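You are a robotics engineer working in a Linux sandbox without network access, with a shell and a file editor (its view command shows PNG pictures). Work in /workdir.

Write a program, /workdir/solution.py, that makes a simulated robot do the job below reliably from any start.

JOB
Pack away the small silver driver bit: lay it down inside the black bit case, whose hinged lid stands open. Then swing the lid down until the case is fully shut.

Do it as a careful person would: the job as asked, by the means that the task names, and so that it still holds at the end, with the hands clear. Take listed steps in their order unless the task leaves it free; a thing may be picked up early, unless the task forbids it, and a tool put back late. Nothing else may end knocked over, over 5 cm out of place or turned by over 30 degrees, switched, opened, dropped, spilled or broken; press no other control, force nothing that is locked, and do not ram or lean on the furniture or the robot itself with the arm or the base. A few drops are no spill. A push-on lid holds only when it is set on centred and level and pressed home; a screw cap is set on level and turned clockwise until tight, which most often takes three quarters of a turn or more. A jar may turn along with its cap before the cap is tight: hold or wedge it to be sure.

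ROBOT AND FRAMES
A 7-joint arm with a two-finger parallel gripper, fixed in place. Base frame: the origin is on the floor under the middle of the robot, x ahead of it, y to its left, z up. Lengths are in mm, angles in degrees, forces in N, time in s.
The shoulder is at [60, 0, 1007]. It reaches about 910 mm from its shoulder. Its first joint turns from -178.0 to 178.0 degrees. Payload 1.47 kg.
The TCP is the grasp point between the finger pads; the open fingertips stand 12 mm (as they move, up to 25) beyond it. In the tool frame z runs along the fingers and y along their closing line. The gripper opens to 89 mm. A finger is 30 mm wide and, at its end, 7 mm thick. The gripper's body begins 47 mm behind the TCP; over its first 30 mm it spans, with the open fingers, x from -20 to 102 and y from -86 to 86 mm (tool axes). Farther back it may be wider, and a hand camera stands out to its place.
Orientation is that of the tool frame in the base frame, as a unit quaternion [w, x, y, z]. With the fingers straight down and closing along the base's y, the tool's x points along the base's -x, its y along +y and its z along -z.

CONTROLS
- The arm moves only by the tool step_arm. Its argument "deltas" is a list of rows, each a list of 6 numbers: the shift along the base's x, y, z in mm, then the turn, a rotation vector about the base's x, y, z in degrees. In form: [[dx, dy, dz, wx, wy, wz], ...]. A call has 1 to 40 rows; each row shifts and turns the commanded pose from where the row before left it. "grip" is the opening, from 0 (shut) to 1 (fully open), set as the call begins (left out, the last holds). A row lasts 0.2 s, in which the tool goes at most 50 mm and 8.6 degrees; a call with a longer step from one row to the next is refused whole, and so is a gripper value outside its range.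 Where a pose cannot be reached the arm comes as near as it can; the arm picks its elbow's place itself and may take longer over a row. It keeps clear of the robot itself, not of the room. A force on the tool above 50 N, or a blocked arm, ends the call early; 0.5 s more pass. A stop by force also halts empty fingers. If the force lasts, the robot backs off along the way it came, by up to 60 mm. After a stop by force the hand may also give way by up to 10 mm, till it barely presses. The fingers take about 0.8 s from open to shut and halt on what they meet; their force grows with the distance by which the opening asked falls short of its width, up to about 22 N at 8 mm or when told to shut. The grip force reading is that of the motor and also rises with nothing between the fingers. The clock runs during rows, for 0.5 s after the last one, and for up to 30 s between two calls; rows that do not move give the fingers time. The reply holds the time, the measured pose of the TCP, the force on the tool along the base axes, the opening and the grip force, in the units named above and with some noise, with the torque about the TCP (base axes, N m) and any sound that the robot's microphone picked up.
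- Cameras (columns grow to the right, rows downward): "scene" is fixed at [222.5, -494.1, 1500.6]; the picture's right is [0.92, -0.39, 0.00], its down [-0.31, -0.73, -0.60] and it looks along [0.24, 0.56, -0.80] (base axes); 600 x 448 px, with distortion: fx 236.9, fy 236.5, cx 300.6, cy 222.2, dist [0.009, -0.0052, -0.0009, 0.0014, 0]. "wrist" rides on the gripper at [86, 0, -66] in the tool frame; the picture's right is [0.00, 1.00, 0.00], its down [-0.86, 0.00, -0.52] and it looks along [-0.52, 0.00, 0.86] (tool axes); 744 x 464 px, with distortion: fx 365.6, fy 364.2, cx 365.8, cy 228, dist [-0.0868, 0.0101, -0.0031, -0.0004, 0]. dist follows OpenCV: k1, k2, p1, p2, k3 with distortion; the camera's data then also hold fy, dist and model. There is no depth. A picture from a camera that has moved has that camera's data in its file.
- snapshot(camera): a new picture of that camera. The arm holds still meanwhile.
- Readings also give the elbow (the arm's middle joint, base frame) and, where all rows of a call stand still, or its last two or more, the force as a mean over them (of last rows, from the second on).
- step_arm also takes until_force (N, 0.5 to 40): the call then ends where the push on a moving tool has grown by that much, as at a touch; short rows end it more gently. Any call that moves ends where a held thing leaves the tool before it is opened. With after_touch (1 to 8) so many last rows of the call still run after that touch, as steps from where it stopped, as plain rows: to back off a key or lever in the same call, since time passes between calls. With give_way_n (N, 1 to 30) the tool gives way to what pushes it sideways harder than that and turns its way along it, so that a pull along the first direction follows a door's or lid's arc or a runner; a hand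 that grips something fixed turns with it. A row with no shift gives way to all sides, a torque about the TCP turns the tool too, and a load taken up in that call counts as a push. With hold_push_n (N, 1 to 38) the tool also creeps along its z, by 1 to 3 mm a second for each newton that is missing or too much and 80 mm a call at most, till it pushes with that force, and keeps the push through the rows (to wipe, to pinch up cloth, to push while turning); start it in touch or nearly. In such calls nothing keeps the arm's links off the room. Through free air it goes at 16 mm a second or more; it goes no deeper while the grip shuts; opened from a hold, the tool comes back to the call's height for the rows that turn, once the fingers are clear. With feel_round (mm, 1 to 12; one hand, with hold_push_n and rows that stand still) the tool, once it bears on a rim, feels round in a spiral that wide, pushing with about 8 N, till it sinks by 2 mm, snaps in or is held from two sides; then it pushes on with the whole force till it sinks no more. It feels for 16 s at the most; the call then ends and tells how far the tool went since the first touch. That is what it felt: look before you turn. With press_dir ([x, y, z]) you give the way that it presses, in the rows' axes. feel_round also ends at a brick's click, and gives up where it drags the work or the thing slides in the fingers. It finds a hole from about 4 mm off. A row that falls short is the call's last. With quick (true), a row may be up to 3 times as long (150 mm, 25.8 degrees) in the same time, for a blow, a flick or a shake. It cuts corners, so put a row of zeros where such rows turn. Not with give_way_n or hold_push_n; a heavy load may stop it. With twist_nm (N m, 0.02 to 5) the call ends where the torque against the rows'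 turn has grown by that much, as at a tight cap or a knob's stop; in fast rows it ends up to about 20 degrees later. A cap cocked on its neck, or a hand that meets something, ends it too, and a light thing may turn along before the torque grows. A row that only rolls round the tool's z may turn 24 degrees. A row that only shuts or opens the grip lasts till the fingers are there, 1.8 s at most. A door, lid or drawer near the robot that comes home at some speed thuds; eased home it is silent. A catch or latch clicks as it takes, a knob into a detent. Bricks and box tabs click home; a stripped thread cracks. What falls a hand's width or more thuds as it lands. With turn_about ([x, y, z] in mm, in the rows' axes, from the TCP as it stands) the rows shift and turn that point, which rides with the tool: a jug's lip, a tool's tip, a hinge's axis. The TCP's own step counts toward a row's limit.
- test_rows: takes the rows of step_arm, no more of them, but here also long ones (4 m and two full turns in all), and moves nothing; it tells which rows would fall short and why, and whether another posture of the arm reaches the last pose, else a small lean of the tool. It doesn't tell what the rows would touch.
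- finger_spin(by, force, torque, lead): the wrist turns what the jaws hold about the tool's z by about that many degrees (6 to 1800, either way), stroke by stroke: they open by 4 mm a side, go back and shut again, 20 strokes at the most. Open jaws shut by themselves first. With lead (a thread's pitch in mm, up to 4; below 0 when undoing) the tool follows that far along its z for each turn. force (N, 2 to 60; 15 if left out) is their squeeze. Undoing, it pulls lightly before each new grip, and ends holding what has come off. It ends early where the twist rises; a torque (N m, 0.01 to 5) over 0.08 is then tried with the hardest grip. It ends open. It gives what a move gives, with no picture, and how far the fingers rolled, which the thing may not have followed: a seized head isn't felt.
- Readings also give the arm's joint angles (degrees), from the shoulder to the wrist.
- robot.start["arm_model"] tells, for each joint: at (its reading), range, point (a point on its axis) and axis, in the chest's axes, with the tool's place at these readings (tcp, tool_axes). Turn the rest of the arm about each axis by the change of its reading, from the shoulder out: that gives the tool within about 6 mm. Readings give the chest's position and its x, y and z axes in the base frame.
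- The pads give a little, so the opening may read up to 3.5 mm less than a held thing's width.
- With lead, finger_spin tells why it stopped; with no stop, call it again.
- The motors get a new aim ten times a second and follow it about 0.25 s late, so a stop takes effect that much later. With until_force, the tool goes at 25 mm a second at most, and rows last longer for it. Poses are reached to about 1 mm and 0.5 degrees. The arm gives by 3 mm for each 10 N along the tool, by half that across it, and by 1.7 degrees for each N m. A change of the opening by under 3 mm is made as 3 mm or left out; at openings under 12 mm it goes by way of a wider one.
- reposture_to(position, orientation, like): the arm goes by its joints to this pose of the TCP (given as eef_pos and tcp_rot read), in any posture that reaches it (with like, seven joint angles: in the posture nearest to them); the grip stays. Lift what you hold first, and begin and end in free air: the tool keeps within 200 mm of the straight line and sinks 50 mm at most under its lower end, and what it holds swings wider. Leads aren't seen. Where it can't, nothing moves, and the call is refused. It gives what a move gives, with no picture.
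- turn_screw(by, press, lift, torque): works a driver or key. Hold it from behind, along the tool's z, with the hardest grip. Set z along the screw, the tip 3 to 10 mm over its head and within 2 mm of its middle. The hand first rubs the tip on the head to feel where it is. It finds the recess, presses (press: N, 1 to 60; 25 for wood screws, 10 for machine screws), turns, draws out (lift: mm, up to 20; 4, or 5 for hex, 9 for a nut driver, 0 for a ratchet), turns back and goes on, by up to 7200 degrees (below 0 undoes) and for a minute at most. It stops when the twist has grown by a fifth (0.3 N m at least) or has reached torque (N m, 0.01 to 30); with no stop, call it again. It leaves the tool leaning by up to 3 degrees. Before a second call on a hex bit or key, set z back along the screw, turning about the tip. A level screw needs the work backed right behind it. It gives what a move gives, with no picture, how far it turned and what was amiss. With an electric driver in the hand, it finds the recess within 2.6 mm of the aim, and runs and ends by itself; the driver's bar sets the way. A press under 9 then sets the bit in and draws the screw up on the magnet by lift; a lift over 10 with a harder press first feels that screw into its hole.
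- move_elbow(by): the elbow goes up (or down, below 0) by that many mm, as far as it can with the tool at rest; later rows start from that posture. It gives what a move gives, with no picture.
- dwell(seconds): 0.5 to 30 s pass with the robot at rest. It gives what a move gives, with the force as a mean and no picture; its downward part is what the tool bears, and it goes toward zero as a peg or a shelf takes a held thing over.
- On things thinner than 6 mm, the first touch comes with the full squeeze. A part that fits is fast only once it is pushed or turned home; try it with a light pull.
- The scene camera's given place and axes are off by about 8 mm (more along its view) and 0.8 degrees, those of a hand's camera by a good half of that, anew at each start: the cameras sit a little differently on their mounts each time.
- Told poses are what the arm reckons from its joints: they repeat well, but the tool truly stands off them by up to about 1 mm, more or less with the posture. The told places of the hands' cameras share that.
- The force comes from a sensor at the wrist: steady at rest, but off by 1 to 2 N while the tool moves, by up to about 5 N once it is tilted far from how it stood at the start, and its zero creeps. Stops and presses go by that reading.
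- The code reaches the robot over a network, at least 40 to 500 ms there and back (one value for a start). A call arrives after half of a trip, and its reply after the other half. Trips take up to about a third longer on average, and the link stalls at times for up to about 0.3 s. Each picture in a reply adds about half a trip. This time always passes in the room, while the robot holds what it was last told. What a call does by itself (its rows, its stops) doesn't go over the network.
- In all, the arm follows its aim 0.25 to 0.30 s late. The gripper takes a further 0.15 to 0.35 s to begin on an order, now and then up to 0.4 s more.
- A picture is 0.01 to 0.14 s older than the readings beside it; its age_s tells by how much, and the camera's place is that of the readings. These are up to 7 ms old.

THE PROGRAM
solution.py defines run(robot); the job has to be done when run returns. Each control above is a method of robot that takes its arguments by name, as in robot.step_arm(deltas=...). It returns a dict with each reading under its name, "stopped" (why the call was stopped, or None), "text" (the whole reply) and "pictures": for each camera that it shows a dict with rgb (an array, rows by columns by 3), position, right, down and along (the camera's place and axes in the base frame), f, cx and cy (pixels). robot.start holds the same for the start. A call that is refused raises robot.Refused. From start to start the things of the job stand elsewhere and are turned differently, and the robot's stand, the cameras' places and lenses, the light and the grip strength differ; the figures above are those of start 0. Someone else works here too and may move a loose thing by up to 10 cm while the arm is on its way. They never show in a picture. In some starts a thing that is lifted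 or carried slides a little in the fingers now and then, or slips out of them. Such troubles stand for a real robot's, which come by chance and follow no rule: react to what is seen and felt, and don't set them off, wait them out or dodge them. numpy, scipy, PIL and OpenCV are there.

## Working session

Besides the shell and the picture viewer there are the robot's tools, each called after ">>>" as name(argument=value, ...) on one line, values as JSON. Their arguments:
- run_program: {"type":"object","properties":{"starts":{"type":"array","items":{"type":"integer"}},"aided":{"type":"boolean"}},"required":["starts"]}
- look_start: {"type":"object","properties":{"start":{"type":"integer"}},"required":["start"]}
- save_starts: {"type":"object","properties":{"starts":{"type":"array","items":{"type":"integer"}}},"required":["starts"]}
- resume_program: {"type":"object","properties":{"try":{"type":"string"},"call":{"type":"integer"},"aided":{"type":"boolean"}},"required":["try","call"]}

Start 0 reads:
clock: 0.0
eef_pos: [281.6, -271.8, 1257.0]
tcp_rot: [0.0, 0.0, 1.0, 0.0]
contact_force: [0.0, 0.0, 0.0]
wrist_torque: [0.0, 0.0, 0.0]
grip_width: 88.8
finger_force: 0.2
joint angles: [-50.6, -12.9, -0.2, 81.1, 0.0, 111.9, 129.2]
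elbow: [50.8, 11.1, 1304.1]
chest position: [0.1, 0.1, 1007.1]
chest axes: [[1.0, 0.0002, 0.0], [-0.0002, 1.0, 0.0], [0.0, 0.0, 1.0]]
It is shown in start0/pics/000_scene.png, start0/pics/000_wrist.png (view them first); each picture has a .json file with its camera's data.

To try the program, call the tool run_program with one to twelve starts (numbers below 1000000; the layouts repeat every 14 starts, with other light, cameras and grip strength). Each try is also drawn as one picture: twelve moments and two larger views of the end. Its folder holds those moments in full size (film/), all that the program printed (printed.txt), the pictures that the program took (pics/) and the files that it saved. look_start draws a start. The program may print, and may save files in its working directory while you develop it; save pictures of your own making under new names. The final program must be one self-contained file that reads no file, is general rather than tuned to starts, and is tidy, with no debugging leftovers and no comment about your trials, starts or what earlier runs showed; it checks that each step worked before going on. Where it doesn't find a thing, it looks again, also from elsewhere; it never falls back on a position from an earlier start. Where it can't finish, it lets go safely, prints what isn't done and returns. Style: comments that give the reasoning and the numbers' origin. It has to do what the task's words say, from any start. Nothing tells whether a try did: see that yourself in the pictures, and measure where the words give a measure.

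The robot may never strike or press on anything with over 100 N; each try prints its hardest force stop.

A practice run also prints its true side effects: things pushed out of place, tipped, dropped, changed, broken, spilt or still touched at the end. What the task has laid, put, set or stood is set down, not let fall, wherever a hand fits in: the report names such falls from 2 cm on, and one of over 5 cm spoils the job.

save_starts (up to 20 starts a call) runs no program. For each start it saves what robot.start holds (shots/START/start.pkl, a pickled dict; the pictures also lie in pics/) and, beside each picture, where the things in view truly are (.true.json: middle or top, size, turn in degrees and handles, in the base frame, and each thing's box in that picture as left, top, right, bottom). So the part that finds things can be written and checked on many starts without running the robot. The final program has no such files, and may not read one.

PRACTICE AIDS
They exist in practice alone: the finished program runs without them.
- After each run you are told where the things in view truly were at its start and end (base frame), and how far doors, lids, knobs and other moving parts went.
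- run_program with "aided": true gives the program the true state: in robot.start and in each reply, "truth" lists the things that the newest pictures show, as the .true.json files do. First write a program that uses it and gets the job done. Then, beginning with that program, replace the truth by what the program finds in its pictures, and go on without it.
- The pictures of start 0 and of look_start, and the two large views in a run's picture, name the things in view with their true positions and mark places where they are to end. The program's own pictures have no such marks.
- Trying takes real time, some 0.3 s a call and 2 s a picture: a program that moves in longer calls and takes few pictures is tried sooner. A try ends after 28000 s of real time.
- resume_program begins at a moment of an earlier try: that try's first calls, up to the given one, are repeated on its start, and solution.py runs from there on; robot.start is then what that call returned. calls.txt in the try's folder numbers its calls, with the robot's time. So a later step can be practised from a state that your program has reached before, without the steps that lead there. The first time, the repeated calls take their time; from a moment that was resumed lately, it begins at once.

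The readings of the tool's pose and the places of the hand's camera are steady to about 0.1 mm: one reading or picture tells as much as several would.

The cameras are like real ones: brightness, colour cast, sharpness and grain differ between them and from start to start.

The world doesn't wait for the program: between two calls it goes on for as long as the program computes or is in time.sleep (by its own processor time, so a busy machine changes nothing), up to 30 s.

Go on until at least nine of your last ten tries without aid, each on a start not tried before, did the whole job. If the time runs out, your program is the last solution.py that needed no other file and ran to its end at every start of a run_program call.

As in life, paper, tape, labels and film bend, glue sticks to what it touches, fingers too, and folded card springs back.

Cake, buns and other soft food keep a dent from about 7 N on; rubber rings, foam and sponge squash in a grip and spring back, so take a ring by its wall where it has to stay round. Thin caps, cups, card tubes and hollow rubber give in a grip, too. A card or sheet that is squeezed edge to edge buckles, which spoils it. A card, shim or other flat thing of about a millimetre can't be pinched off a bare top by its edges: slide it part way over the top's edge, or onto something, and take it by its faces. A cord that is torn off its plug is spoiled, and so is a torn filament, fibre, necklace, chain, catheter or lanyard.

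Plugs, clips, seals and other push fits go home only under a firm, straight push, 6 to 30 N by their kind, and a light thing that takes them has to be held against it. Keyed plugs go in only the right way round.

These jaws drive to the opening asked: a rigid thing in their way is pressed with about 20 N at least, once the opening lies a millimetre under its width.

```bash
cd /workdir; ls -laR . | head -50; cat start0/pics/*.json; nproc; free -g; python3 -V
```

```text
.:
total 16
drwxr-xr-x  4 agent agent 4096 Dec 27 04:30 .
drwxr-xr-x 22 root  root  4096 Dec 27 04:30 ..
drwxr-xr-x  2 agent agent 4096 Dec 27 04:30 pics
drwxr-xr-x  3 agent agent 4096 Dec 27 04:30 start0

./pics:
total 8
drwxr-xr-x 2 agent agent 4096 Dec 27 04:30 .
drwxr-xr-x 4 agent agent 4096 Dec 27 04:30 ..

./start0:
total 12
drwxr-xr-x 3 agent agent 4096 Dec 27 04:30 .
drwxr-xr-x 4 agent agent 4096 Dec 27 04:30 ..
drwxr-xr-x 2 agent agent 4096 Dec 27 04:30 pics

./start0/pics:
total 856
drwxr-xr-x 2 agent agent   4096 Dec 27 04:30 .
drwxr-xr-x 3 agent agent   4096 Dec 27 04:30 ..
-rw-r--r-- 1 agent agent    273 Jan  1  1970 000_scene.json
-rw-r--r-- 1 agent agent 367367 Jan  1  1970 000_scene.png
-rw-r--r-- 1 agent agent    274 Jan  1  1970 000_wrist.json
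-rw-r--r-- 1 agent agent 487746 Jan  1  1970 000_wrist.png
{"position": [222.5, -494.1, 1500.6], "right": [0.9196, -0.3929, 0.0], "down": [-0.313, -0.7324, -0.6046], "along": [0.2376, 0.556, -0.7965], "f": 236.9, "cx": 300.6, "cy": 222.2, "fy": 236.5, "dist": [0.009, -0.0052, -0.0009, 0.0014, 0], "model": "radial", "age_s": 0.112}{"position": [195.3, -271.5, 1322.8], "right": [-0.002, 1.0, -0.0006], "down": [0.8562, 0.0021, 0.5166], "along": [0.5166, 0.0006, -0.8562], "f": 365.6, "cx": 365.8, "cy": 228.0, "fy": 364.2, "dist": [-0.0868, 0.0101, -0.0031, -0.0004, 0], "model": "radial", "age_s": 0.034}2
               total        used        free      shared  buff/cache   available
Mem:               3           0           3           0           0           3
Swap:              0           0           0
Python 3.13.15
```

View /workdir/start0/pics/000_scene.png

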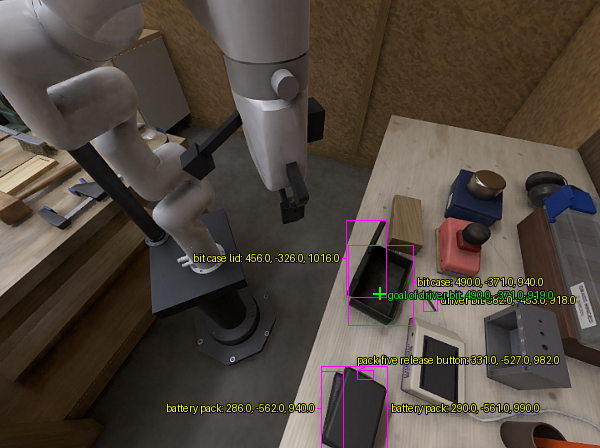

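View /workdir/start0/pics/000_wrist.png

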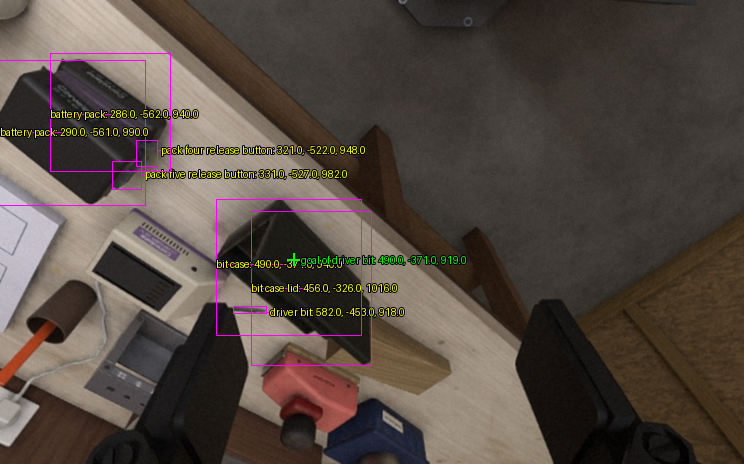

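>>> save_starts(starts=[0,1,2,3,4,5,6,7,8,9,10,11,12,13,14,15,16,17,18,19])

```text
shots/0: start.pkl, pics/000_scene.true.json, pics/000_wrist.true.json
shots/1: start.pkl, pics/000_scene.true.json, pics/000_wrist.true.json
shots/2: start.pkl, pics/000_scene.true.json, pics/000_wrist.true.json
shots/3: start.pkl, pics/000_scene.true.json, pics/000_wrist.true.json
shots/4: start.pkl, pics/000_scene.true.json, pics/000_wrist.true.json
shots/5: start.pkl, pics/000_scene.true.json, pics/000_wrist.true.json
shots/6: start.pkl, pics/000_scene.true.json, pics/000_wrist.true.json
shots/7: start.pkl, pics/000_scene.true.json, pics/000_wrist.true.json
shots/8: start.pkl, pics/000_scene.true.json, pics/000_wrist.true.json
shots/9: start.pkl, pics/000_scene.true.json, pics/000_wrist.true.json
shots/10: start.pkl, pics/000_scene.true.json, pics/000_wrist.true.json
shots/11: start.pkl, pics/000_scene.true.json, pics/000_wrist.true.json
shots/12: start.pkl, pics/000_scene.true.json, pics/000_wrist.true.json
shots/13: start.pkl, pics/000_scene.true.json, pics/000_wrist.true.json
shots/14: start.pkl, pics/000_scene.true.json, pics/000_wrist.true.json
shots/15: start.pkl, pics/000_scene.true.json, pics/000_wrist.true.json
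shots/16: start.pkl, pics/000_scene.true.json, pics/000_wrist.true.json
shots/17: start.pkl, pics/000_scene.true.json, pics/000_wrist.true.json
shots/18: start.pkl, pics/000_scene.true.json, pics/000_wrist.true.json
shots/19: start.pkl, pics/000_scene.true.json, pics/000_wrist.true.json
```

```bash
cd /workdir; ls shots/0 shots/0/pics; cat shots/0/pics/000_scene.true.json; echo; cat shots/0/pics/000_wrist.true.json; python3 -c "
import pickle
s=pickle.load(open('shots/0/start.pkl','rb'))
for k,v in s.items():
    if k=='pictures':
        for c,p in v.items(): print(c,{a:(b if a!='rgb' else b.shape) for a,b in p.items()})
    else: print(k,v)
"; pip list 2>/dev/null
```

```text
shots/0:
pics
start.pkl

shots/0/pics:
000_scene.json
000_scene.png
000_scene.true.json
000_wrist.json
000_wrist.png
000_wrist.true.json
{"time_s": 0.0, "things": [{"name": "driver bit", "centre": [582.0, -453.0, 918.0], "size": [50.0, 7.0, 6.0], "yaw": 85.0, "tilt": 0, "foot_top_z": [915.0, 921.0], "box": [423, 291, 437, 311]}, {"name": "bit case", "top": [490.0, -371.0, 919.0], "size": [156.0, 86.0], "yaw": 37.0}, {"name": "bit case lid", "centre": [456.0, -326.0, 1016.0], "handles": [[457.0, -327.0, 1072.0]], "moves": "turns", "axis": [-0.8, -0.6, 0.0], "pivot": [460.0, -331.0, 965.0], "now": 90.1, "shut_open": [0.0, 105.0], "box": [346, 220, 386, 297]}, {"name": "pack five release button", "centre": [331.0, -527.0, 982.0], "handles": [[337.0, -522.0, 982.0]], "moves": "slides", "axis": [-0.77, -0.64, 0.0], "now": -0.0, "shut_open": [0.0, 4.0], "box": [357, 370, 373, 379]}, {"name": "battery pack", "centre": [290.0, -561.0, 990.0], "size": [112.0, 74.0, 50.0], "yaw": -140.0, "tilt": 0, "foot_top_z": [965.0, 1015.0], "box": [321, 366, 387, 455]}, {"name": "bit case", "centre": [490.0, -371.0,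 940.0], "size": [170.0, 100.0, 50.0], "yaw": 37.0, "tilt": 0, "foot_top_z": [915.0, 965.0], "box": [348, 245, 413, 325]}, {"name": "pack four release button", "centre": [321.0, -522.0, 948.0], "handles": [[326.0, -516.0, 948.0]], "moves": "slides", "axis": [-0.66, -0.75, 0.0], "now": -0.0, "shut_open": [0.0, 4.0]}, {"name": "battery pack", "centre": [286.0, -562.0, 940.0], "size": [112.0, 74.0, 50.0], "yaw": -131.0, "tilt": 180, "foot_top_z": [915.0, 965.0], "box": [321, 371, 343, 451]}]}
{"time_s": 0.0, "things": [{"name": "driver bit", "centre": [582.0, -453.0, 918.0], "size": [50.0, 7.0, 6.0], "yaw": 85.0, "tilt": 0, "foot_top_z": [915.0, 921.0], "box": [233, 306, 266, 313]}, {"name": "bit case", "top": [490.0, -371.0, 919.0], "size": [156.0, 86.0], "yaw": 37.0}, {"name": "bit case lid", "centre": [456.0, -326.0, 1016.0], "handles": [[457.0, -327.0, 1072.0]], "moves": "turns", "axis": [-0.8, -0.6, 0.0], "pivot": [460.0, -331.0, 965.0], "now": 90.1, "shut_open": [0.0, 105.0], "box": [251, 211, 371, 365]}, {"name": "pack five release button", "centre": [331.0, -527.0, 982.0], "handles": [[337.0, -522.0, 982.0]], "moves": "slides", "axis": [-0.77, -0.64, 0.0], "now": -0.0, "shut_open": [0.0, 4.0], "box": [112, 161, 141, 189]}, {"name": "battery pack", "centre": [290.0, -561.0, 990.0], "size": [112.0, 74.0, 50.0], "yaw": -140.0, "tilt": 0, "foot_top_z": [965.0, 1015.0], "box": [-8, 60, 145, 205]}, {"name": "bit case", "centre": [490.0, -371.0, 940.0], "size": [170.0, 100.0, 50.0], "yaw": 37.0, "tilt": 0, "foot_top_z": [915.0, 965.0], "box": [216, 199, 361, 335]}, {"name": "pack four release button", "centre": [321.0, -522.0, 948.0], "handles": [[326.0, -516.0, 948.0]], "moves": "slides", "axis": [-0.66, -0.75, 0.0], "now": -0.0, "shut_open": [0.0, 4.0], "box": [136, 140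, 157, 166]}, {"name": "battery pack", "centre": [286.0, -562.0, 940.0], "size": [112.0, 74.0, 50.0], "yaw": -131.0, "tilt": 180, "foot_top_z": [915.0, 965.0], "box": [50, 53, 170, 171]}]}stopped None
text clock: 0.0
eef_pos: [281.6, -271.8, 1257.0]
tcp_rot: [0.0, 0.0, 1.0, 0.0]
contact_force: [0.0, 0.0, 0.0]
wrist_torque: [0.0, 0.0, 0.0]
grip_width: 88.8
finger_force: 0.2
joint angles: [-50.6, -12.9, -0.2, 81.1, 0.0, 111.9, 129.2]
elbow: [50.8, 11.1, 1304.1]
chest position: [0.1, 0.1, 1007.1]
chest axes: [[1.0, 0.0002, 0.0], [-0.0002, 1.0, 0.0], [0.0, 0.0, 1.0]]
clock 0.0
eef_pos [281.6, -271.8, 1257.0]
tcp_rot [0.0, 0.0, 1.0, 0.0]
contact_force [0.0, 0.0, 0.0]
wrist_torque [0.0, 0.0, 0.0]
grip_width 88.8
finger_force 0.2
joint angles [-50.6, -12.9, -0.2, 81.1, 0.0, 111.9, 129.2]
elbow [50.8, 11.1, 1304.1]
chest position [0.1, 0.1, 1007.1]
chest axes [[1.0, 0.0002, 0.0], [-0.0002, 1.0, 0.0], [0.0, 0.0, 1.0]]
scene {'position': array([ 222.5, -494.1, 1500.6]), 'right': array([ 0.9196, -0.3929,  0.    ]), 'down': array([-0.313 , -0.7324, -0.6046]), 'along': array([ 0.2376,  0.556 , -0.7965]), 'f': 236.9, 'cx': 300.6, 'cy': 222.2, 'fy': 236.5, 'dist': array([ 0.009 , -0.0052, -0.0009,  0.0014,  0.    ]), 'model': 'radial', 'age_s': 0.112, 'rgb': (448, 600, 3)}
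wrist {'position': array([ 195.3, -271.5, 1322.8]), 'right': array([-2.e-03,  1.e+00, -6.e-04]), 'down': array([0.8562, 0.0021, 0.5166]), 'along': array([ 5.166e-01,  6.000e-04, -8.562e-01]), 'f': 365.6, 'cx': 365.8, 'cy': 228.0, 'fy': 364.2, 'dist': array([-0.0868,  0.0101, -0.0031, -0.0004,  0.    ]), 'model': 'radial', 'age_s': 0.034, 'rgb': (464, 744, 3)}
arm_model {'at': [-50.57, -12.91, -0.17, 81.05, -0.04, 111.86, 129.21], 'range': [[-175.0, 175.0], [-116.0, 118.0], [-175.0, 175.0], [-3.0, 181.0], [-175.0, 175.0], [-95.0, 178.0], [-175.0, 175.0]], 'point': [[60.0, 0.0, 0.0], [60.0, 0.0, 0.0], [18.4, 50.5, 285.6], [50.8, 10.9, 297.3], [233.6, -213.0, 496.7], [233.6, -213.0, 496.7], [281.7, -271.8, 399.7]], 'axis': [[0.0, 0.0, 1.0], [0.7724, 0.6351, 0.0], [-0.1418, 0.1725, 0.9747], [0.7743, 0.6328, 0.0007], [0.5871, -0.7188, 0.3722], [0.7745, 0.6326, 0.0], [0.0, 0.0, -1.0]], 'slides': [False, False, False, False, False, False, False], 'tcp': [281.7, -271.8, 249.9], 'tool_axes': [[-1.0, -0.0005, 0.0], [-0.0005, 1.0, 0.0], [0.0, 0.0, -1.0]]}
```

```bash
cd /workdir; python3 -c "
import json,pickle,numpy as np
for i in range(20):
    s=pickle.load(open(f'shots/{i}/start.pkl','rb'))
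    T={}
    for c in ('scene','wrist'):
        for t in json.load(open(f'shots/{i}/pics/000_{c}.true.json'))['things']:
            T.setdefault((t['name'],'top' in t),t)
    print(i,s['eef_pos'],s['tcp_rot'],s['chest position'],s['pictures']['scene']['position'],s['pictures']['scene']['f'],s['pictures']['scene']['rgb'].shape,s['pictures']['wrist']['f'],s['pictures']['wrist']['rgb'].shape)
    for k,t in T.items():
        if 'bit' in k[0]: print('    ',{a:b for a,b in t.items() if a not in('box','moves')})
    print('    ',set(k[0] for k in T))
"
python3 -c "
from PIL import Image
import pickle
for k in range(4):
  W=Image.new('RGB',(1344,464*4))
  for j in range(4):
    i=k*4+j
    s=pickle.load(open(f'shots/{i}/start.pkl','rb'))
    W.paste(Image.fromarray(s['pictures']['scene']['rgb']),(0,464*j))
    W.paste(Image.fromarray(s['pictures']['wrist']['rgb']),(600,464*j))
  W.save(f'/tmp/m{k}.png')
"; python3 -c "import cv2,scipy,numpy;print(cv2.__version__,scipy.__version__,numpy.__version__)"
```

```text
0 [281.6, -271.8, 1257.0] [0.0, 0.0, 1.0, 0.0] [0.1, 0.1, 1007.1] [ 222.5 -494.1 1500.6] 236.9 (448, 600, 3) 365.6 (464, 744, 3)
     {'name': 'driver bit', 'centre': [582.0, -453.0, 918.0], 'size': [50.0, 7.0, 6.0], 'yaw': 85.0, 'tilt': 0, 'foot_top_z': [915.0, 921.0]}
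     {'name': 'bit case', 'top': [490.0, -371.0, 919.0], 'size': [156.0, 86.0], 'yaw': 37.0}
     {'name': 'bit case lid', 'centre': [456.0, -326.0, 1016.0], 'handles': [[457.0, -327.0, 1072.0]], 'axis': [-0.8, -0.6, 0.0], 'pivot': [460.0, -331.0, 965.0], 'now': 90.1, 'shut_open': [0.0, 105.0]}
     {'name': 'bit case', 'centre': [490.0, -371.0, 940.0], 'size': [170.0, 100.0, 50.0], 'yaw': 37.0, 'tilt': 0, 'foot_top_z': [915.0, 965.0]}
     {'battery pack', 'bit case lid', 'pack five release button', 'pack four release button', 'bit case', 'driver bit'}
1 [390.5, 29.9, 1218.4] [0.001, 0.0, 1.0, 0.0] [0.0, 0.0, 1007.1] [  51.6 -493.4 1660.9] 264.4 (448, 600, 3) 365.6 (464, 744, 3)
     {'name': 'driver bit', 'centre': [423.0, -462.0, 918.0], 'size': [50.0, 7.0, 6.0], 'yaw': -7.0, 'tilt': 0, 'foot_top_z': [915.0, 921.0]}
     {'name': 'bit case', 'top': [517.0, -375.0, 919.0], 'size': [156.0, 86.0], 'yaw': -23.0}
     {'name': 'bit case lid', 'centre': [539.0, -323.0, 1016.0], 'handles': [[539.0, -324.0, 1072.0]], 'axis': [-0.92, 0.39, 0.0], 'pivot': [537.0, -329.0, 965.0], 'now': 90.1, 'shut_open': [0.0, 105.0]}
     {'bit case', 'bit case lid', 'driver bit'}
2 [212.5, -295.4, 1277.4] [0.0, 0.0, 1.0, 0.0] [-0.2, -0.0, 1007.2] [  55.4 -648.9 1660. ] 258.9 (448, 600, 3) 365.6 (464, 744, 3)
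     {'name': 'driver bit', 'centre': [330.0, -483.0, 918.0], 'size': [50.0, 7.0, 6.0], 'yaw': 98.0, 'tilt': 0, 'foot_top_z': [915.0, 921.0]}
     {'name': 'bit case', 'top': [530.0, -361.0, 919.0], 'size': [156.0, 86.0], 'yaw': -40.0}
     {'name': 'bit case lid', 'centre': [567.0, -317.0, 1016.0], 'handles': [[566.0, -318.0, 1072.0]], 'axis': [-0.77, 0.64, 0.0], 'pivot': [563.0, -322.0, 965.0], 'now': 90.1, 'shut_open': [0.0, 105.0]}
     {'battery pack', 'bit case lid', 'pack five release button', 'pack four release button', 'bit case', 'driver bit'}
3 [350.1, -232.4, 1243.2] [0.0, 0.0, 1.0, 0.0] [0.0, 0.0, 1007.0] [  48.4  642.9 1661.4] 279.2 (448, 600, 3) 365.6 (464, 744, 3)
     {'name': 'driver bit', 'centre': [361.0, -375.0, 918.0], 'size': [50.0, 7.0, 6.0], 'yaw': 103.0, 'tilt': 0, 'foot_top_z': [915.0, 921.0]}
     {'name': 'bit case', 'top': [513.0, -309.0, 919.0], 'size': [156.0, 86.0], 'yaw': -77.0}
     {'name': 'bit case lid', 'centre': [568.0, -296.0, 1016.0], 'handles': [[567.0, -296.0, 1072.0]], 'axis': [-0.23, 0.97, 0.0], 'pivot': [561.0, -298.0, 965.0], 'now': 90.1, 'shut_open': [0.0, 105.0]}
     {'name': 'bit case', 'centre': [513.0, -309.0, 940.0], 'size': [170.0, 100.0, 50.0], 'yaw': -77.0, 'tilt': 0, 'foot_top_z': [915.0, 965.0]}
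     {'battery pack', 'bit case lid', 'pack five release button', 'pack four release button', 'bit case', 'driver bit'}
4 [246.0, -304.3, 1250.2] [0.0, -0.001, 1.0, 0.001] [-0.0, -0.1, 1007.0] [ 398.3 -495.3 1499.7] 256.5 (448, 600, 3) 365.6 (464, 744, 3)
     {'name': 'driver bit', 'centre': [481.0, -526.0, 918.0], 'size': [50.0, 7.0, 6.0], 'yaw': 34.0, 'tilt': 0, 'foot_top_z': [915.0, 921.0]}
     {'name': 'bit case', 'top': [521.0, -337.0, 919.0], 'size': [156.0, 86.0], 'yaw': -135.0}
     {'name': 'bit case lid', 'centre': [561.0, -378.0, 1016.0], 'handles': [[560.0, -377.0, 1072.0]], 'axis': [0.71, 0.7, 0.0], 'pivot': [556.0, -373.0, 965.0], 'now': 90.1, 'shut_open': [0.0, 105.0]}
     {'name': 'bit case', 'centre': [521.0, -337.0, 940.0], 'size': [170.0, 100.0, 50.0], 'yaw': -135.0, 'tilt': 0, 'foot_top_z': [915.0, 965.0]}
     {'battery pack', 'spray trigger', 'bit case lid', 'pack five release button', 'spray bottle', 'pack four release button', 'bit case', 'driver bit'}
5 [289.9, -138.4, 1294.5] [0.0, 0.0, 1.0, 0.001] [-0.1, -0.1, 1007.1] [  55.1  492.3 1664.1] 251.9 (448, 600, 3) 365.6 (464, 744, 3)
     {'name': 'driver bit', 'centre': [468.0, -451.0, 918.0], 'size': [50.0, 7.0, 6.0], 'yaw': 156.0, 'tilt': 0, 'foot_top_z': [915.0, 921.0]}
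     {'name': 'bit case', 'top': [523.0, -293.0, 919.0], 'size': [156.0, 86.0], 'yaw': -69.0}
     {'name': 'bit case lid', 'centre': [575.0, -273.0, 1016.0], 'handles': [[574.0, -273.0, 1072.0]], 'axis': [-0.37, 0.93, 0.0], 'pivot': [569.0, -275.0, 965.0], 'now': 90.1, 'shut_open': [0.0, 105.0]}
     {'bit case', 'bit case lid', 'driver bit'}
6 [310.3, -270.4, 1182.4] [0.001, 0.0, 1.0, 0.0] [-0.1, -0.1, 1006.9] [ 401.5 -642.2 1661.1] 249.7 (448, 600, 3) 365.6 (464, 744, 3)
     {'name': 'driver bit', 'centre': [403.0, -397.0, 918.0], 'size': [50.0, 7.0, 6.0], 'yaw': 44.0, 'tilt': 0, 'foot_top_z': [915.0, 921.0]}
     {'name': 'bit case', 'top': [563.0, -314.0, 919.0], 'size': [156.0, 86.0], 'yaw': -121.0}
     {'name': 'bit case lid', 'centre': [611.0, -343.0, 1016.0], 'handles': [[610.0, -343.0, 1072.0]], 'axis': [0.51, 0.86, 0.0], 'pivot': [605.0, -340.0, 965.0], 'now': 90.0, 'shut_open': [0.0, 105.0]}
     {'name': 'bit case', 'centre': [563.0, -314.0, 940.0], 'size': [170.0, 100.0, 50.0], 'yaw': -121.0, 'tilt': 0, 'foot_top_z': [915.0, 965.0]}
     {'battery pack', 'bit case lid', 'pack five release button', 'spray bottle', 'pack four release button', 'bit case', 'driver bit', 'battery charger'}
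7 [423.0, -136.4, 1203.7] [0.0, 0.0, 1.0, -0.001] [0.1, -0.1, 1007.0] [  51.8  639.7 1509.4] 254.2 (448, 600, 3) 365.6 (464, 744, 3)
     {'name': 'driver bit', 'centre': [434.0, -377.0, 918.0], 'size': [50.0, 7.0, 6.0], 'yaw': -133.0, 'tilt': 0, 'foot_top_z': [915.0, 921.0]}
     {'name': 'bit case', 'top': [603.0, -384.0, 919.0], 'size': [156.0, 86.0], 'yaw': 131.0}
     {'name': 'bit case lid', 'centre': [561.0, -421.0, 1016.0], 'handles': [[561.0, -421.0, 1072.0]], 'axis': [0.66, -0.75, 0.0], 'pivot': [566.0, -417.0, 965.0], 'now': 90.1, 'shut_open': [0.0, 105.0]}
     {'name': 'bit case', 'centre': [603.0, -384.0, 940.0], 'size': [170.0, 100.0, 50.0], 'yaw': 131.0, 'tilt': 0, 'foot_top_z': [915.0, 965.0]}
     {'bit case lid', 'pack five release button', 'timber wedge', 'pack four release button', 'bit case', 'driver bit'}
8 [332.0, -321.7, 1211.3] [-0.001, 0.001, 1.0, 0.0] [0.1, -0.1, 1007.0] [ 403.9  492.1 1503.3] 297.3 (448, 600, 3) 365.6 (464, 744, 3)
     {'name': 'driver bit', 'centre': [621.0, -190.0, 918.0], 'size': [50.0, 7.0, 6.0], 'yaw': -165.0, 'tilt': 0, 'foot_top_z': [915.0, 921.0]}
     {'name': 'bit case', 'top': [671.0, 40.0, 919.0], 'size': [156.0, 86.0], 'yaw': 91.0}
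     {'name': 'bit case lid', 'centre': [614.0, 38.0, 1016.0], 'handles': [[615.0, 38.0, 1072.0]], 'axis': [0.03, -1.0, 0.0], 'pivot': [621.0, 39.0, 965.0], 'now': 90.1, 'shut_open': [0.0, 105.0]}
     {'battery pack', 'spray trigger', 'bit case lid', 'spray bottle', 'bit case', 'driver bit'}
9 [308.1, -89.6, 1309.6] [0.001, 0.0, 1.0, 0.0] [0.1, 0.0, 1006.8] [  58.5  495.3 1503.9] 265.5 (448, 600, 3) 365.6 (464, 744, 3)
     {'name': 'driver bit', 'centre': [407.0, -512.0, 918.0], 'size': [50.0, 7.0, 6.0], 'yaw': -78.0, 'tilt': 0, 'foot_top_z': [915.0, 921.0]}
     {'name': 'bit case', 'top': [492.0, -385.0, 919.0], 'size': [156.0, 86.0], 'yaw': -121.0}
     {'name': 'bit case lid', 'centre': [540.0, -414.0, 1016.0], 'handles': [[539.0, -413.0, 1072.0]], 'axis': [0.51, 0.86, 0.0], 'pivot': [535.0, -411.0, 965.0], 'now': 90.0, 'shut_open': [0.0, 105.0]}
     {'bit case', 'bit case lid', 'driver bit'}
10 [350.0, -175.6, 1242.6] [0.0, 0.0, 1.0, 0.0] [-0.0, 0.0, 1007.0] [ 402.3  492.3 1502.1] 276.4 (448, 600, 3) 365.6 (464, 744, 3)
     {'name': 'driver bit', 'centre': [453.0, -427.0, 918.0], 'size': [50.0, 7.0, 6.0], 'yaw': 105.0, 'tilt': 0, 'foot_top_z': [915.0, 921.0]}
     {'name': 'bit case', 'top': [584.0, -370.0, 919.0], 'size': [156.0, 86.0], 'yaw': 134.0}
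     {'name': 'bit case lid', 'centre': [543.0, -410.0, 1016.0], 'handles': [[544.0, -409.0, 1072.0]], 'axis': [0.69, -0.72, 0.0], 'pivot': [548.0, -405.0, 965.0], 'now': 90.1, 'shut_open': [0.0, 105.0]}
     {'name': 'bit case', 'centre': [584.0, -370.0, 940.0], 'size': [170.0, 100.0, 50.0], 'yaw': 134.0, 'tilt': 0, 'foot_top_z': [915.0, 965.0]}
     {'bit case', 'bit case lid', 'driver bit', 'pack five release button'}
11 [279.7, -273.5, 1243.3] [0.002, 0.001, 1.0, 0.0] [-0.1, 0.1, 1006.9] [ 399.9 -644.9 1659.7] 314.0 (448, 600, 3) 365.6 (464, 744, 3)
     {'name': 'driver bit', 'centre': [456.0, -520.0, 918.0], 'size': [50.0, 7.0, 6.0], 'yaw': -114.0, 'tilt': 0, 'foot_top_z': [915.0, 921.0]}
     {'name': 'bit case', 'top': [482.0, -372.0, 919.0], 'size': [156.0, 86.0], 'yaw': 48.0}
     {'name': 'bit case lid', 'centre': [440.0, -334.0, 1016.0], 'handles': [[441.0, -334.0, 1072.0]], 'axis': [-0.68, -0.74, 0.0], 'pivot': [445.0, -338.0, 965.0], 'now': 90.1, 'shut_open': [0.0, 105.0]}
     {'name': 'bit case', 'centre': [482.0, -372.0, 940.0], 'size': [170.0, 100.0, 50.0], 'yaw': 48.0, 'tilt': 0, 'foot_top_z': [915.0, 965.0]}
     {'battery pack', 'spray trigger', 'bit case lid', 'pack five release button', 'spray bottle', 'pack four release button', 'bit case', 'driver bit'}
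12 [229.0, -318.6, 1244.6] [0.001, 0.0, 1.0, -0.001] [-0.1, 0.1, 1007.2] [  56.5  644.4 1502.9] 295.3 (448, 600, 3) 365.6 (464, 744, 3)
     {'name': 'driver bit', 'centre': [447.0, -461.0, 918.0], 'size': [50.0, 7.0, 6.0], 'yaw': -35.0, 'tilt': 0, 'foot_top_z': [915.0, 921.0]}
     {'name': 'bit case', 'top': [549.0, -340.0, 919.0], 'size': [156.0, 86.0], 'yaw': -46.0}
     {'name': 'bit case lid', 'centre': [590.0, -300.0, 1016.0], 'handles': [[589.0, -301.0, 1072.0]], 'axis': [-0.7, 0.71, 0.0], 'pivot': [585.0, -305.0, 965.0], 'now': 90.1, 'shut_open': [0.0, 105.0]}
     {'name': 'bit case', 'centre': [549.0, -340.0, 940.0], 'size': [170.0, 100.0, 50.0], 'yaw': -46.0, 'tilt': 0, 'foot_top_z': [915.0, 965.0]}
     {'battery pack', 'spray trigger', 'bit case lid', 'pack five release button', 'spray bottle', 'pack four release button', 'bit case', 'driver bit'}
13 [260.6, -186.5, 1311.2] [0.0, -0.001, 1.0, 0.0] [-0.1, -0.0, 1007.1] [  55.9  643.  1502.8] 270.2 (448, 600, 3) 365.6 (464, 744, 3)
     {'name': 'driver bit', 'centre': [337.0, -402.0, 918.0], 'size': [50.0, 7.0, 6.0], 'yaw': -17.0, 'tilt': 0, 'foot_top_z': [915.0, 921.0]}
     {'name': 'bit case', 'top': [492.0, -314.0, 919.0], 'size': [156.0, 86.0], 'yaw': -121.0}
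     {'name': 'bit case lid', 'centre': [540.0, -343.0, 1016.0], 'handles': [[539.0, -343.0, 1072.0]], 'axis': [0.51, 0.86, 0.0], 'pivot': [535.0, -340.0, 965.0], 'now': 90.0, 'shut_open': [0.0, 105.0]}
     {'spray trigger', 'bit case', 'bit case lid', 'driver bit'}
14 [50.5, -316.8, 1265.3] [-0.001, 0.0, 1.0, 0.0] [-0.0, 0.0, 1007.2] [ 396.9 -643.3 1501.6] 238.2 (448, 600, 3) 365.6 (464, 744, 3)
     {'name': 'driver bit', 'centre': [582.0, -453.0, 918.0], 'size': [50.0, 7.0, 6.0], 'yaw': 85.0, 'tilt': 0, 'foot_top_z': [915.0, 921.0]}
     {'name': 'bit case', 'top': [490.0, -371.0, 919.0], 'size': [156.0, 86.0], 'yaw': 37.0}
     {'name': 'bit case lid', 'centre': [456.0, -326.0, 1016.0], 'handles': [[457.0, -327.0, 1072.0]], 'axis': [-0.8, -0.6, 0.0], 'pivot': [460.0, -331.0, 965.0], 'now': 90.1, 'shut_open': [0.0, 105.0]}
     {'battery pack', 'spray trigger', 'bit case lid', 'spray bottle', 'bit case', 'driver bit'}
15 [320.6, 5.5, 1312.1] [0.0, 0.0, 1.0, 0.002] [0.1, -0.0, 1007.1] [  55.1 -493.1 1502.9] 269.2 (448, 600, 3) 365.6 (464, 744, 3)
     {'name': 'driver bit', 'centre': [423.0, -462.0, 918.0], 'size': [50.0, 7.0, 6.0], 'yaw': -7.0, 'tilt': 0, 'foot_top_z': [915.0, 921.0]}
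     {'name': 'bit case', 'top': [517.0, -375.0, 919.0], 'size': [156.0, 86.0], 'yaw': -23.0}
     {'name': 'bit case lid', 'centre': [539.0, -323.0, 1016.0], 'handles': [[539.0, -324.0, 1072.0]], 'axis': [-0.92, 0.39, 0.0], 'pivot': [537.0, -329.0, 965.0], 'now': 90.1, 'shut_open': [0.0, 105.0]}
     {'bit case', 'bit case lid', 'driver bit'}
16 [372.8, -120.5, 1223.6] [0.0, 0.0, 1.0, 0.001] [0.1, 0.1, 1007.0] [  51.7 -643.8 1660.6] 307.1 (448, 600, 3) 365.6 (464, 744, 3)
     {'name': 'driver bit', 'centre': [330.0, -483.0, 918.0], 'size': [50.0, 7.0, 6.0], 'yaw': 98.0, 'tilt': 0, 'foot_top_z': [915.0, 921.0]}
     {'name': 'bit case', 'top': [530.0, -361.0, 919.0], 'size': [156.0, 86.0], 'yaw': -40.0}
     {'name': 'bit case lid', 'centre': [567.0, -317.0, 1016.0], 'handles': [[566.0, -318.0, 1072.0]], 'axis': [-0.77, 0.64, 0.0], 'pivot': [563.0, -322.0, 965.0], 'now': 90.1, 'shut_open': [0.0, 105.0]}
     {'name': 'bit case', 'centre': [530.0, -361.0, 940.0], 'size': [170.0, 100.0, 50.0], 'yaw': -40.0, 'tilt': 0, 'foot_top_z': [915.0, 965.0]}
     {'bit case', 'bit case lid', 'driver bit'}
17 [195.8, -376.4, 1208.4] [0.0, 0.0, 1.0, 0.001] [0.0, -0.1, 1007.0] [  57.4  646.3 1662.5] 232.4 (448, 600, 3) 365.6 (464, 744, 3)
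     {'name': 'driver bit', 'centre': [361.0, -375.0, 918.0], 'size': [50.0, 7.0, 6.0], 'yaw': 103.0, 'tilt': 0, 'foot_top_z': [915.0, 921.0]}
     {'name': 'bit case', 'top': [513.0, -309.0, 919.0], 'size': [156.0, 86.0], 'yaw': -77.0}
     {'name': 'bit case lid', 'centre': [568.0, -296.0, 1016.0], 'handles': [[567.0, -296.0, 1072.0]], 'axis': [-0.23, 0.97, 0.0], 'pivot': [561.0, -298.0, 965.0], 'now': 90.1, 'shut_open': [0.0, 105.0]}
     {'name': 'bit case', 'centre': [513.0, -309.0, 940.0], 'size': [170.0, 100.0, 50.0], 'yaw': -77.0, 'tilt': 0, 'foot_top_z': [915.0, 965.0]}
     {'battery pack', 'spray trigger', 'bit case lid', 'pack five release button', 'spray bottle', 'pack four release button', 'bit case', 'driver bit', 'battery charger'}
18 [177.7, -266.5, 1282.1] [0.0, 0.0, 1.0, 0.0] [-0.0, 0.1, 1007.0] [ 397.  -495.2 1500.1] 217.8 (448, 600, 3) 365.6 (464, 744, 3)
     {'name': 'driver bit', 'centre': [481.0, -526.0, 918.0], 'size': [50.0, 7.0, 6.0], 'yaw': 34.0, 'tilt': 0, 'foot_top_z': [915.0, 921.0]}
     {'name': 'bit case', 'top': [521.0, -337.0, 919.0], 'size': [156.0, 86.0], 'yaw': -135.0}
     {'name': 'bit case lid', 'centre': [561.0, -378.0, 1016.0], 'handles': [[560.0, -377.0, 1072.0]], 'axis': [0.71, 0.7, 0.0], 'pivot': [556.0, -373.0, 965.0], 'now': 90.1, 'shut_open': [0.0, 105.0]}
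     {'spray trigger', 'bit case', 'bit case lid', 'driver bit'}
19 [314.3, -59.0, 1278.4] [-0.001, 0.0, 1.0, 0.0] [-0.0, 0.2, 1006.9] [  49.4  641.8 1662.4] 249.1 (448, 600, 3) 365.6 (464, 744, 3)
     {'name': 'driver bit', 'centre': [468.0, -451.0, 918.0], 'size': [50.0, 7.0, 6.0], 'yaw': 156.0, 'tilt': 0, 'foot_top_z': [915.0, 921.0]}
     {'name': 'bit case', 'top': [523.0, -293.0, 919.0], 'size': [156.0, 86.0], 'yaw': -69.0}
     {'name': 'bit case lid', 'centre': [575.0, -273.0, 1016.0], 'handles': [[574.0, -273.0, 1072.0]], 'axis': [-0.36, 0.93, 0.0], 'pivot': [569.0, -275.0, 965.0], 'now': 90.1, 'shut_open': [0.0, 105.0]}
     {'bit case', 'bit case lid', 'driver bit'}
4.12.0 1.16.1 2.3.5
```

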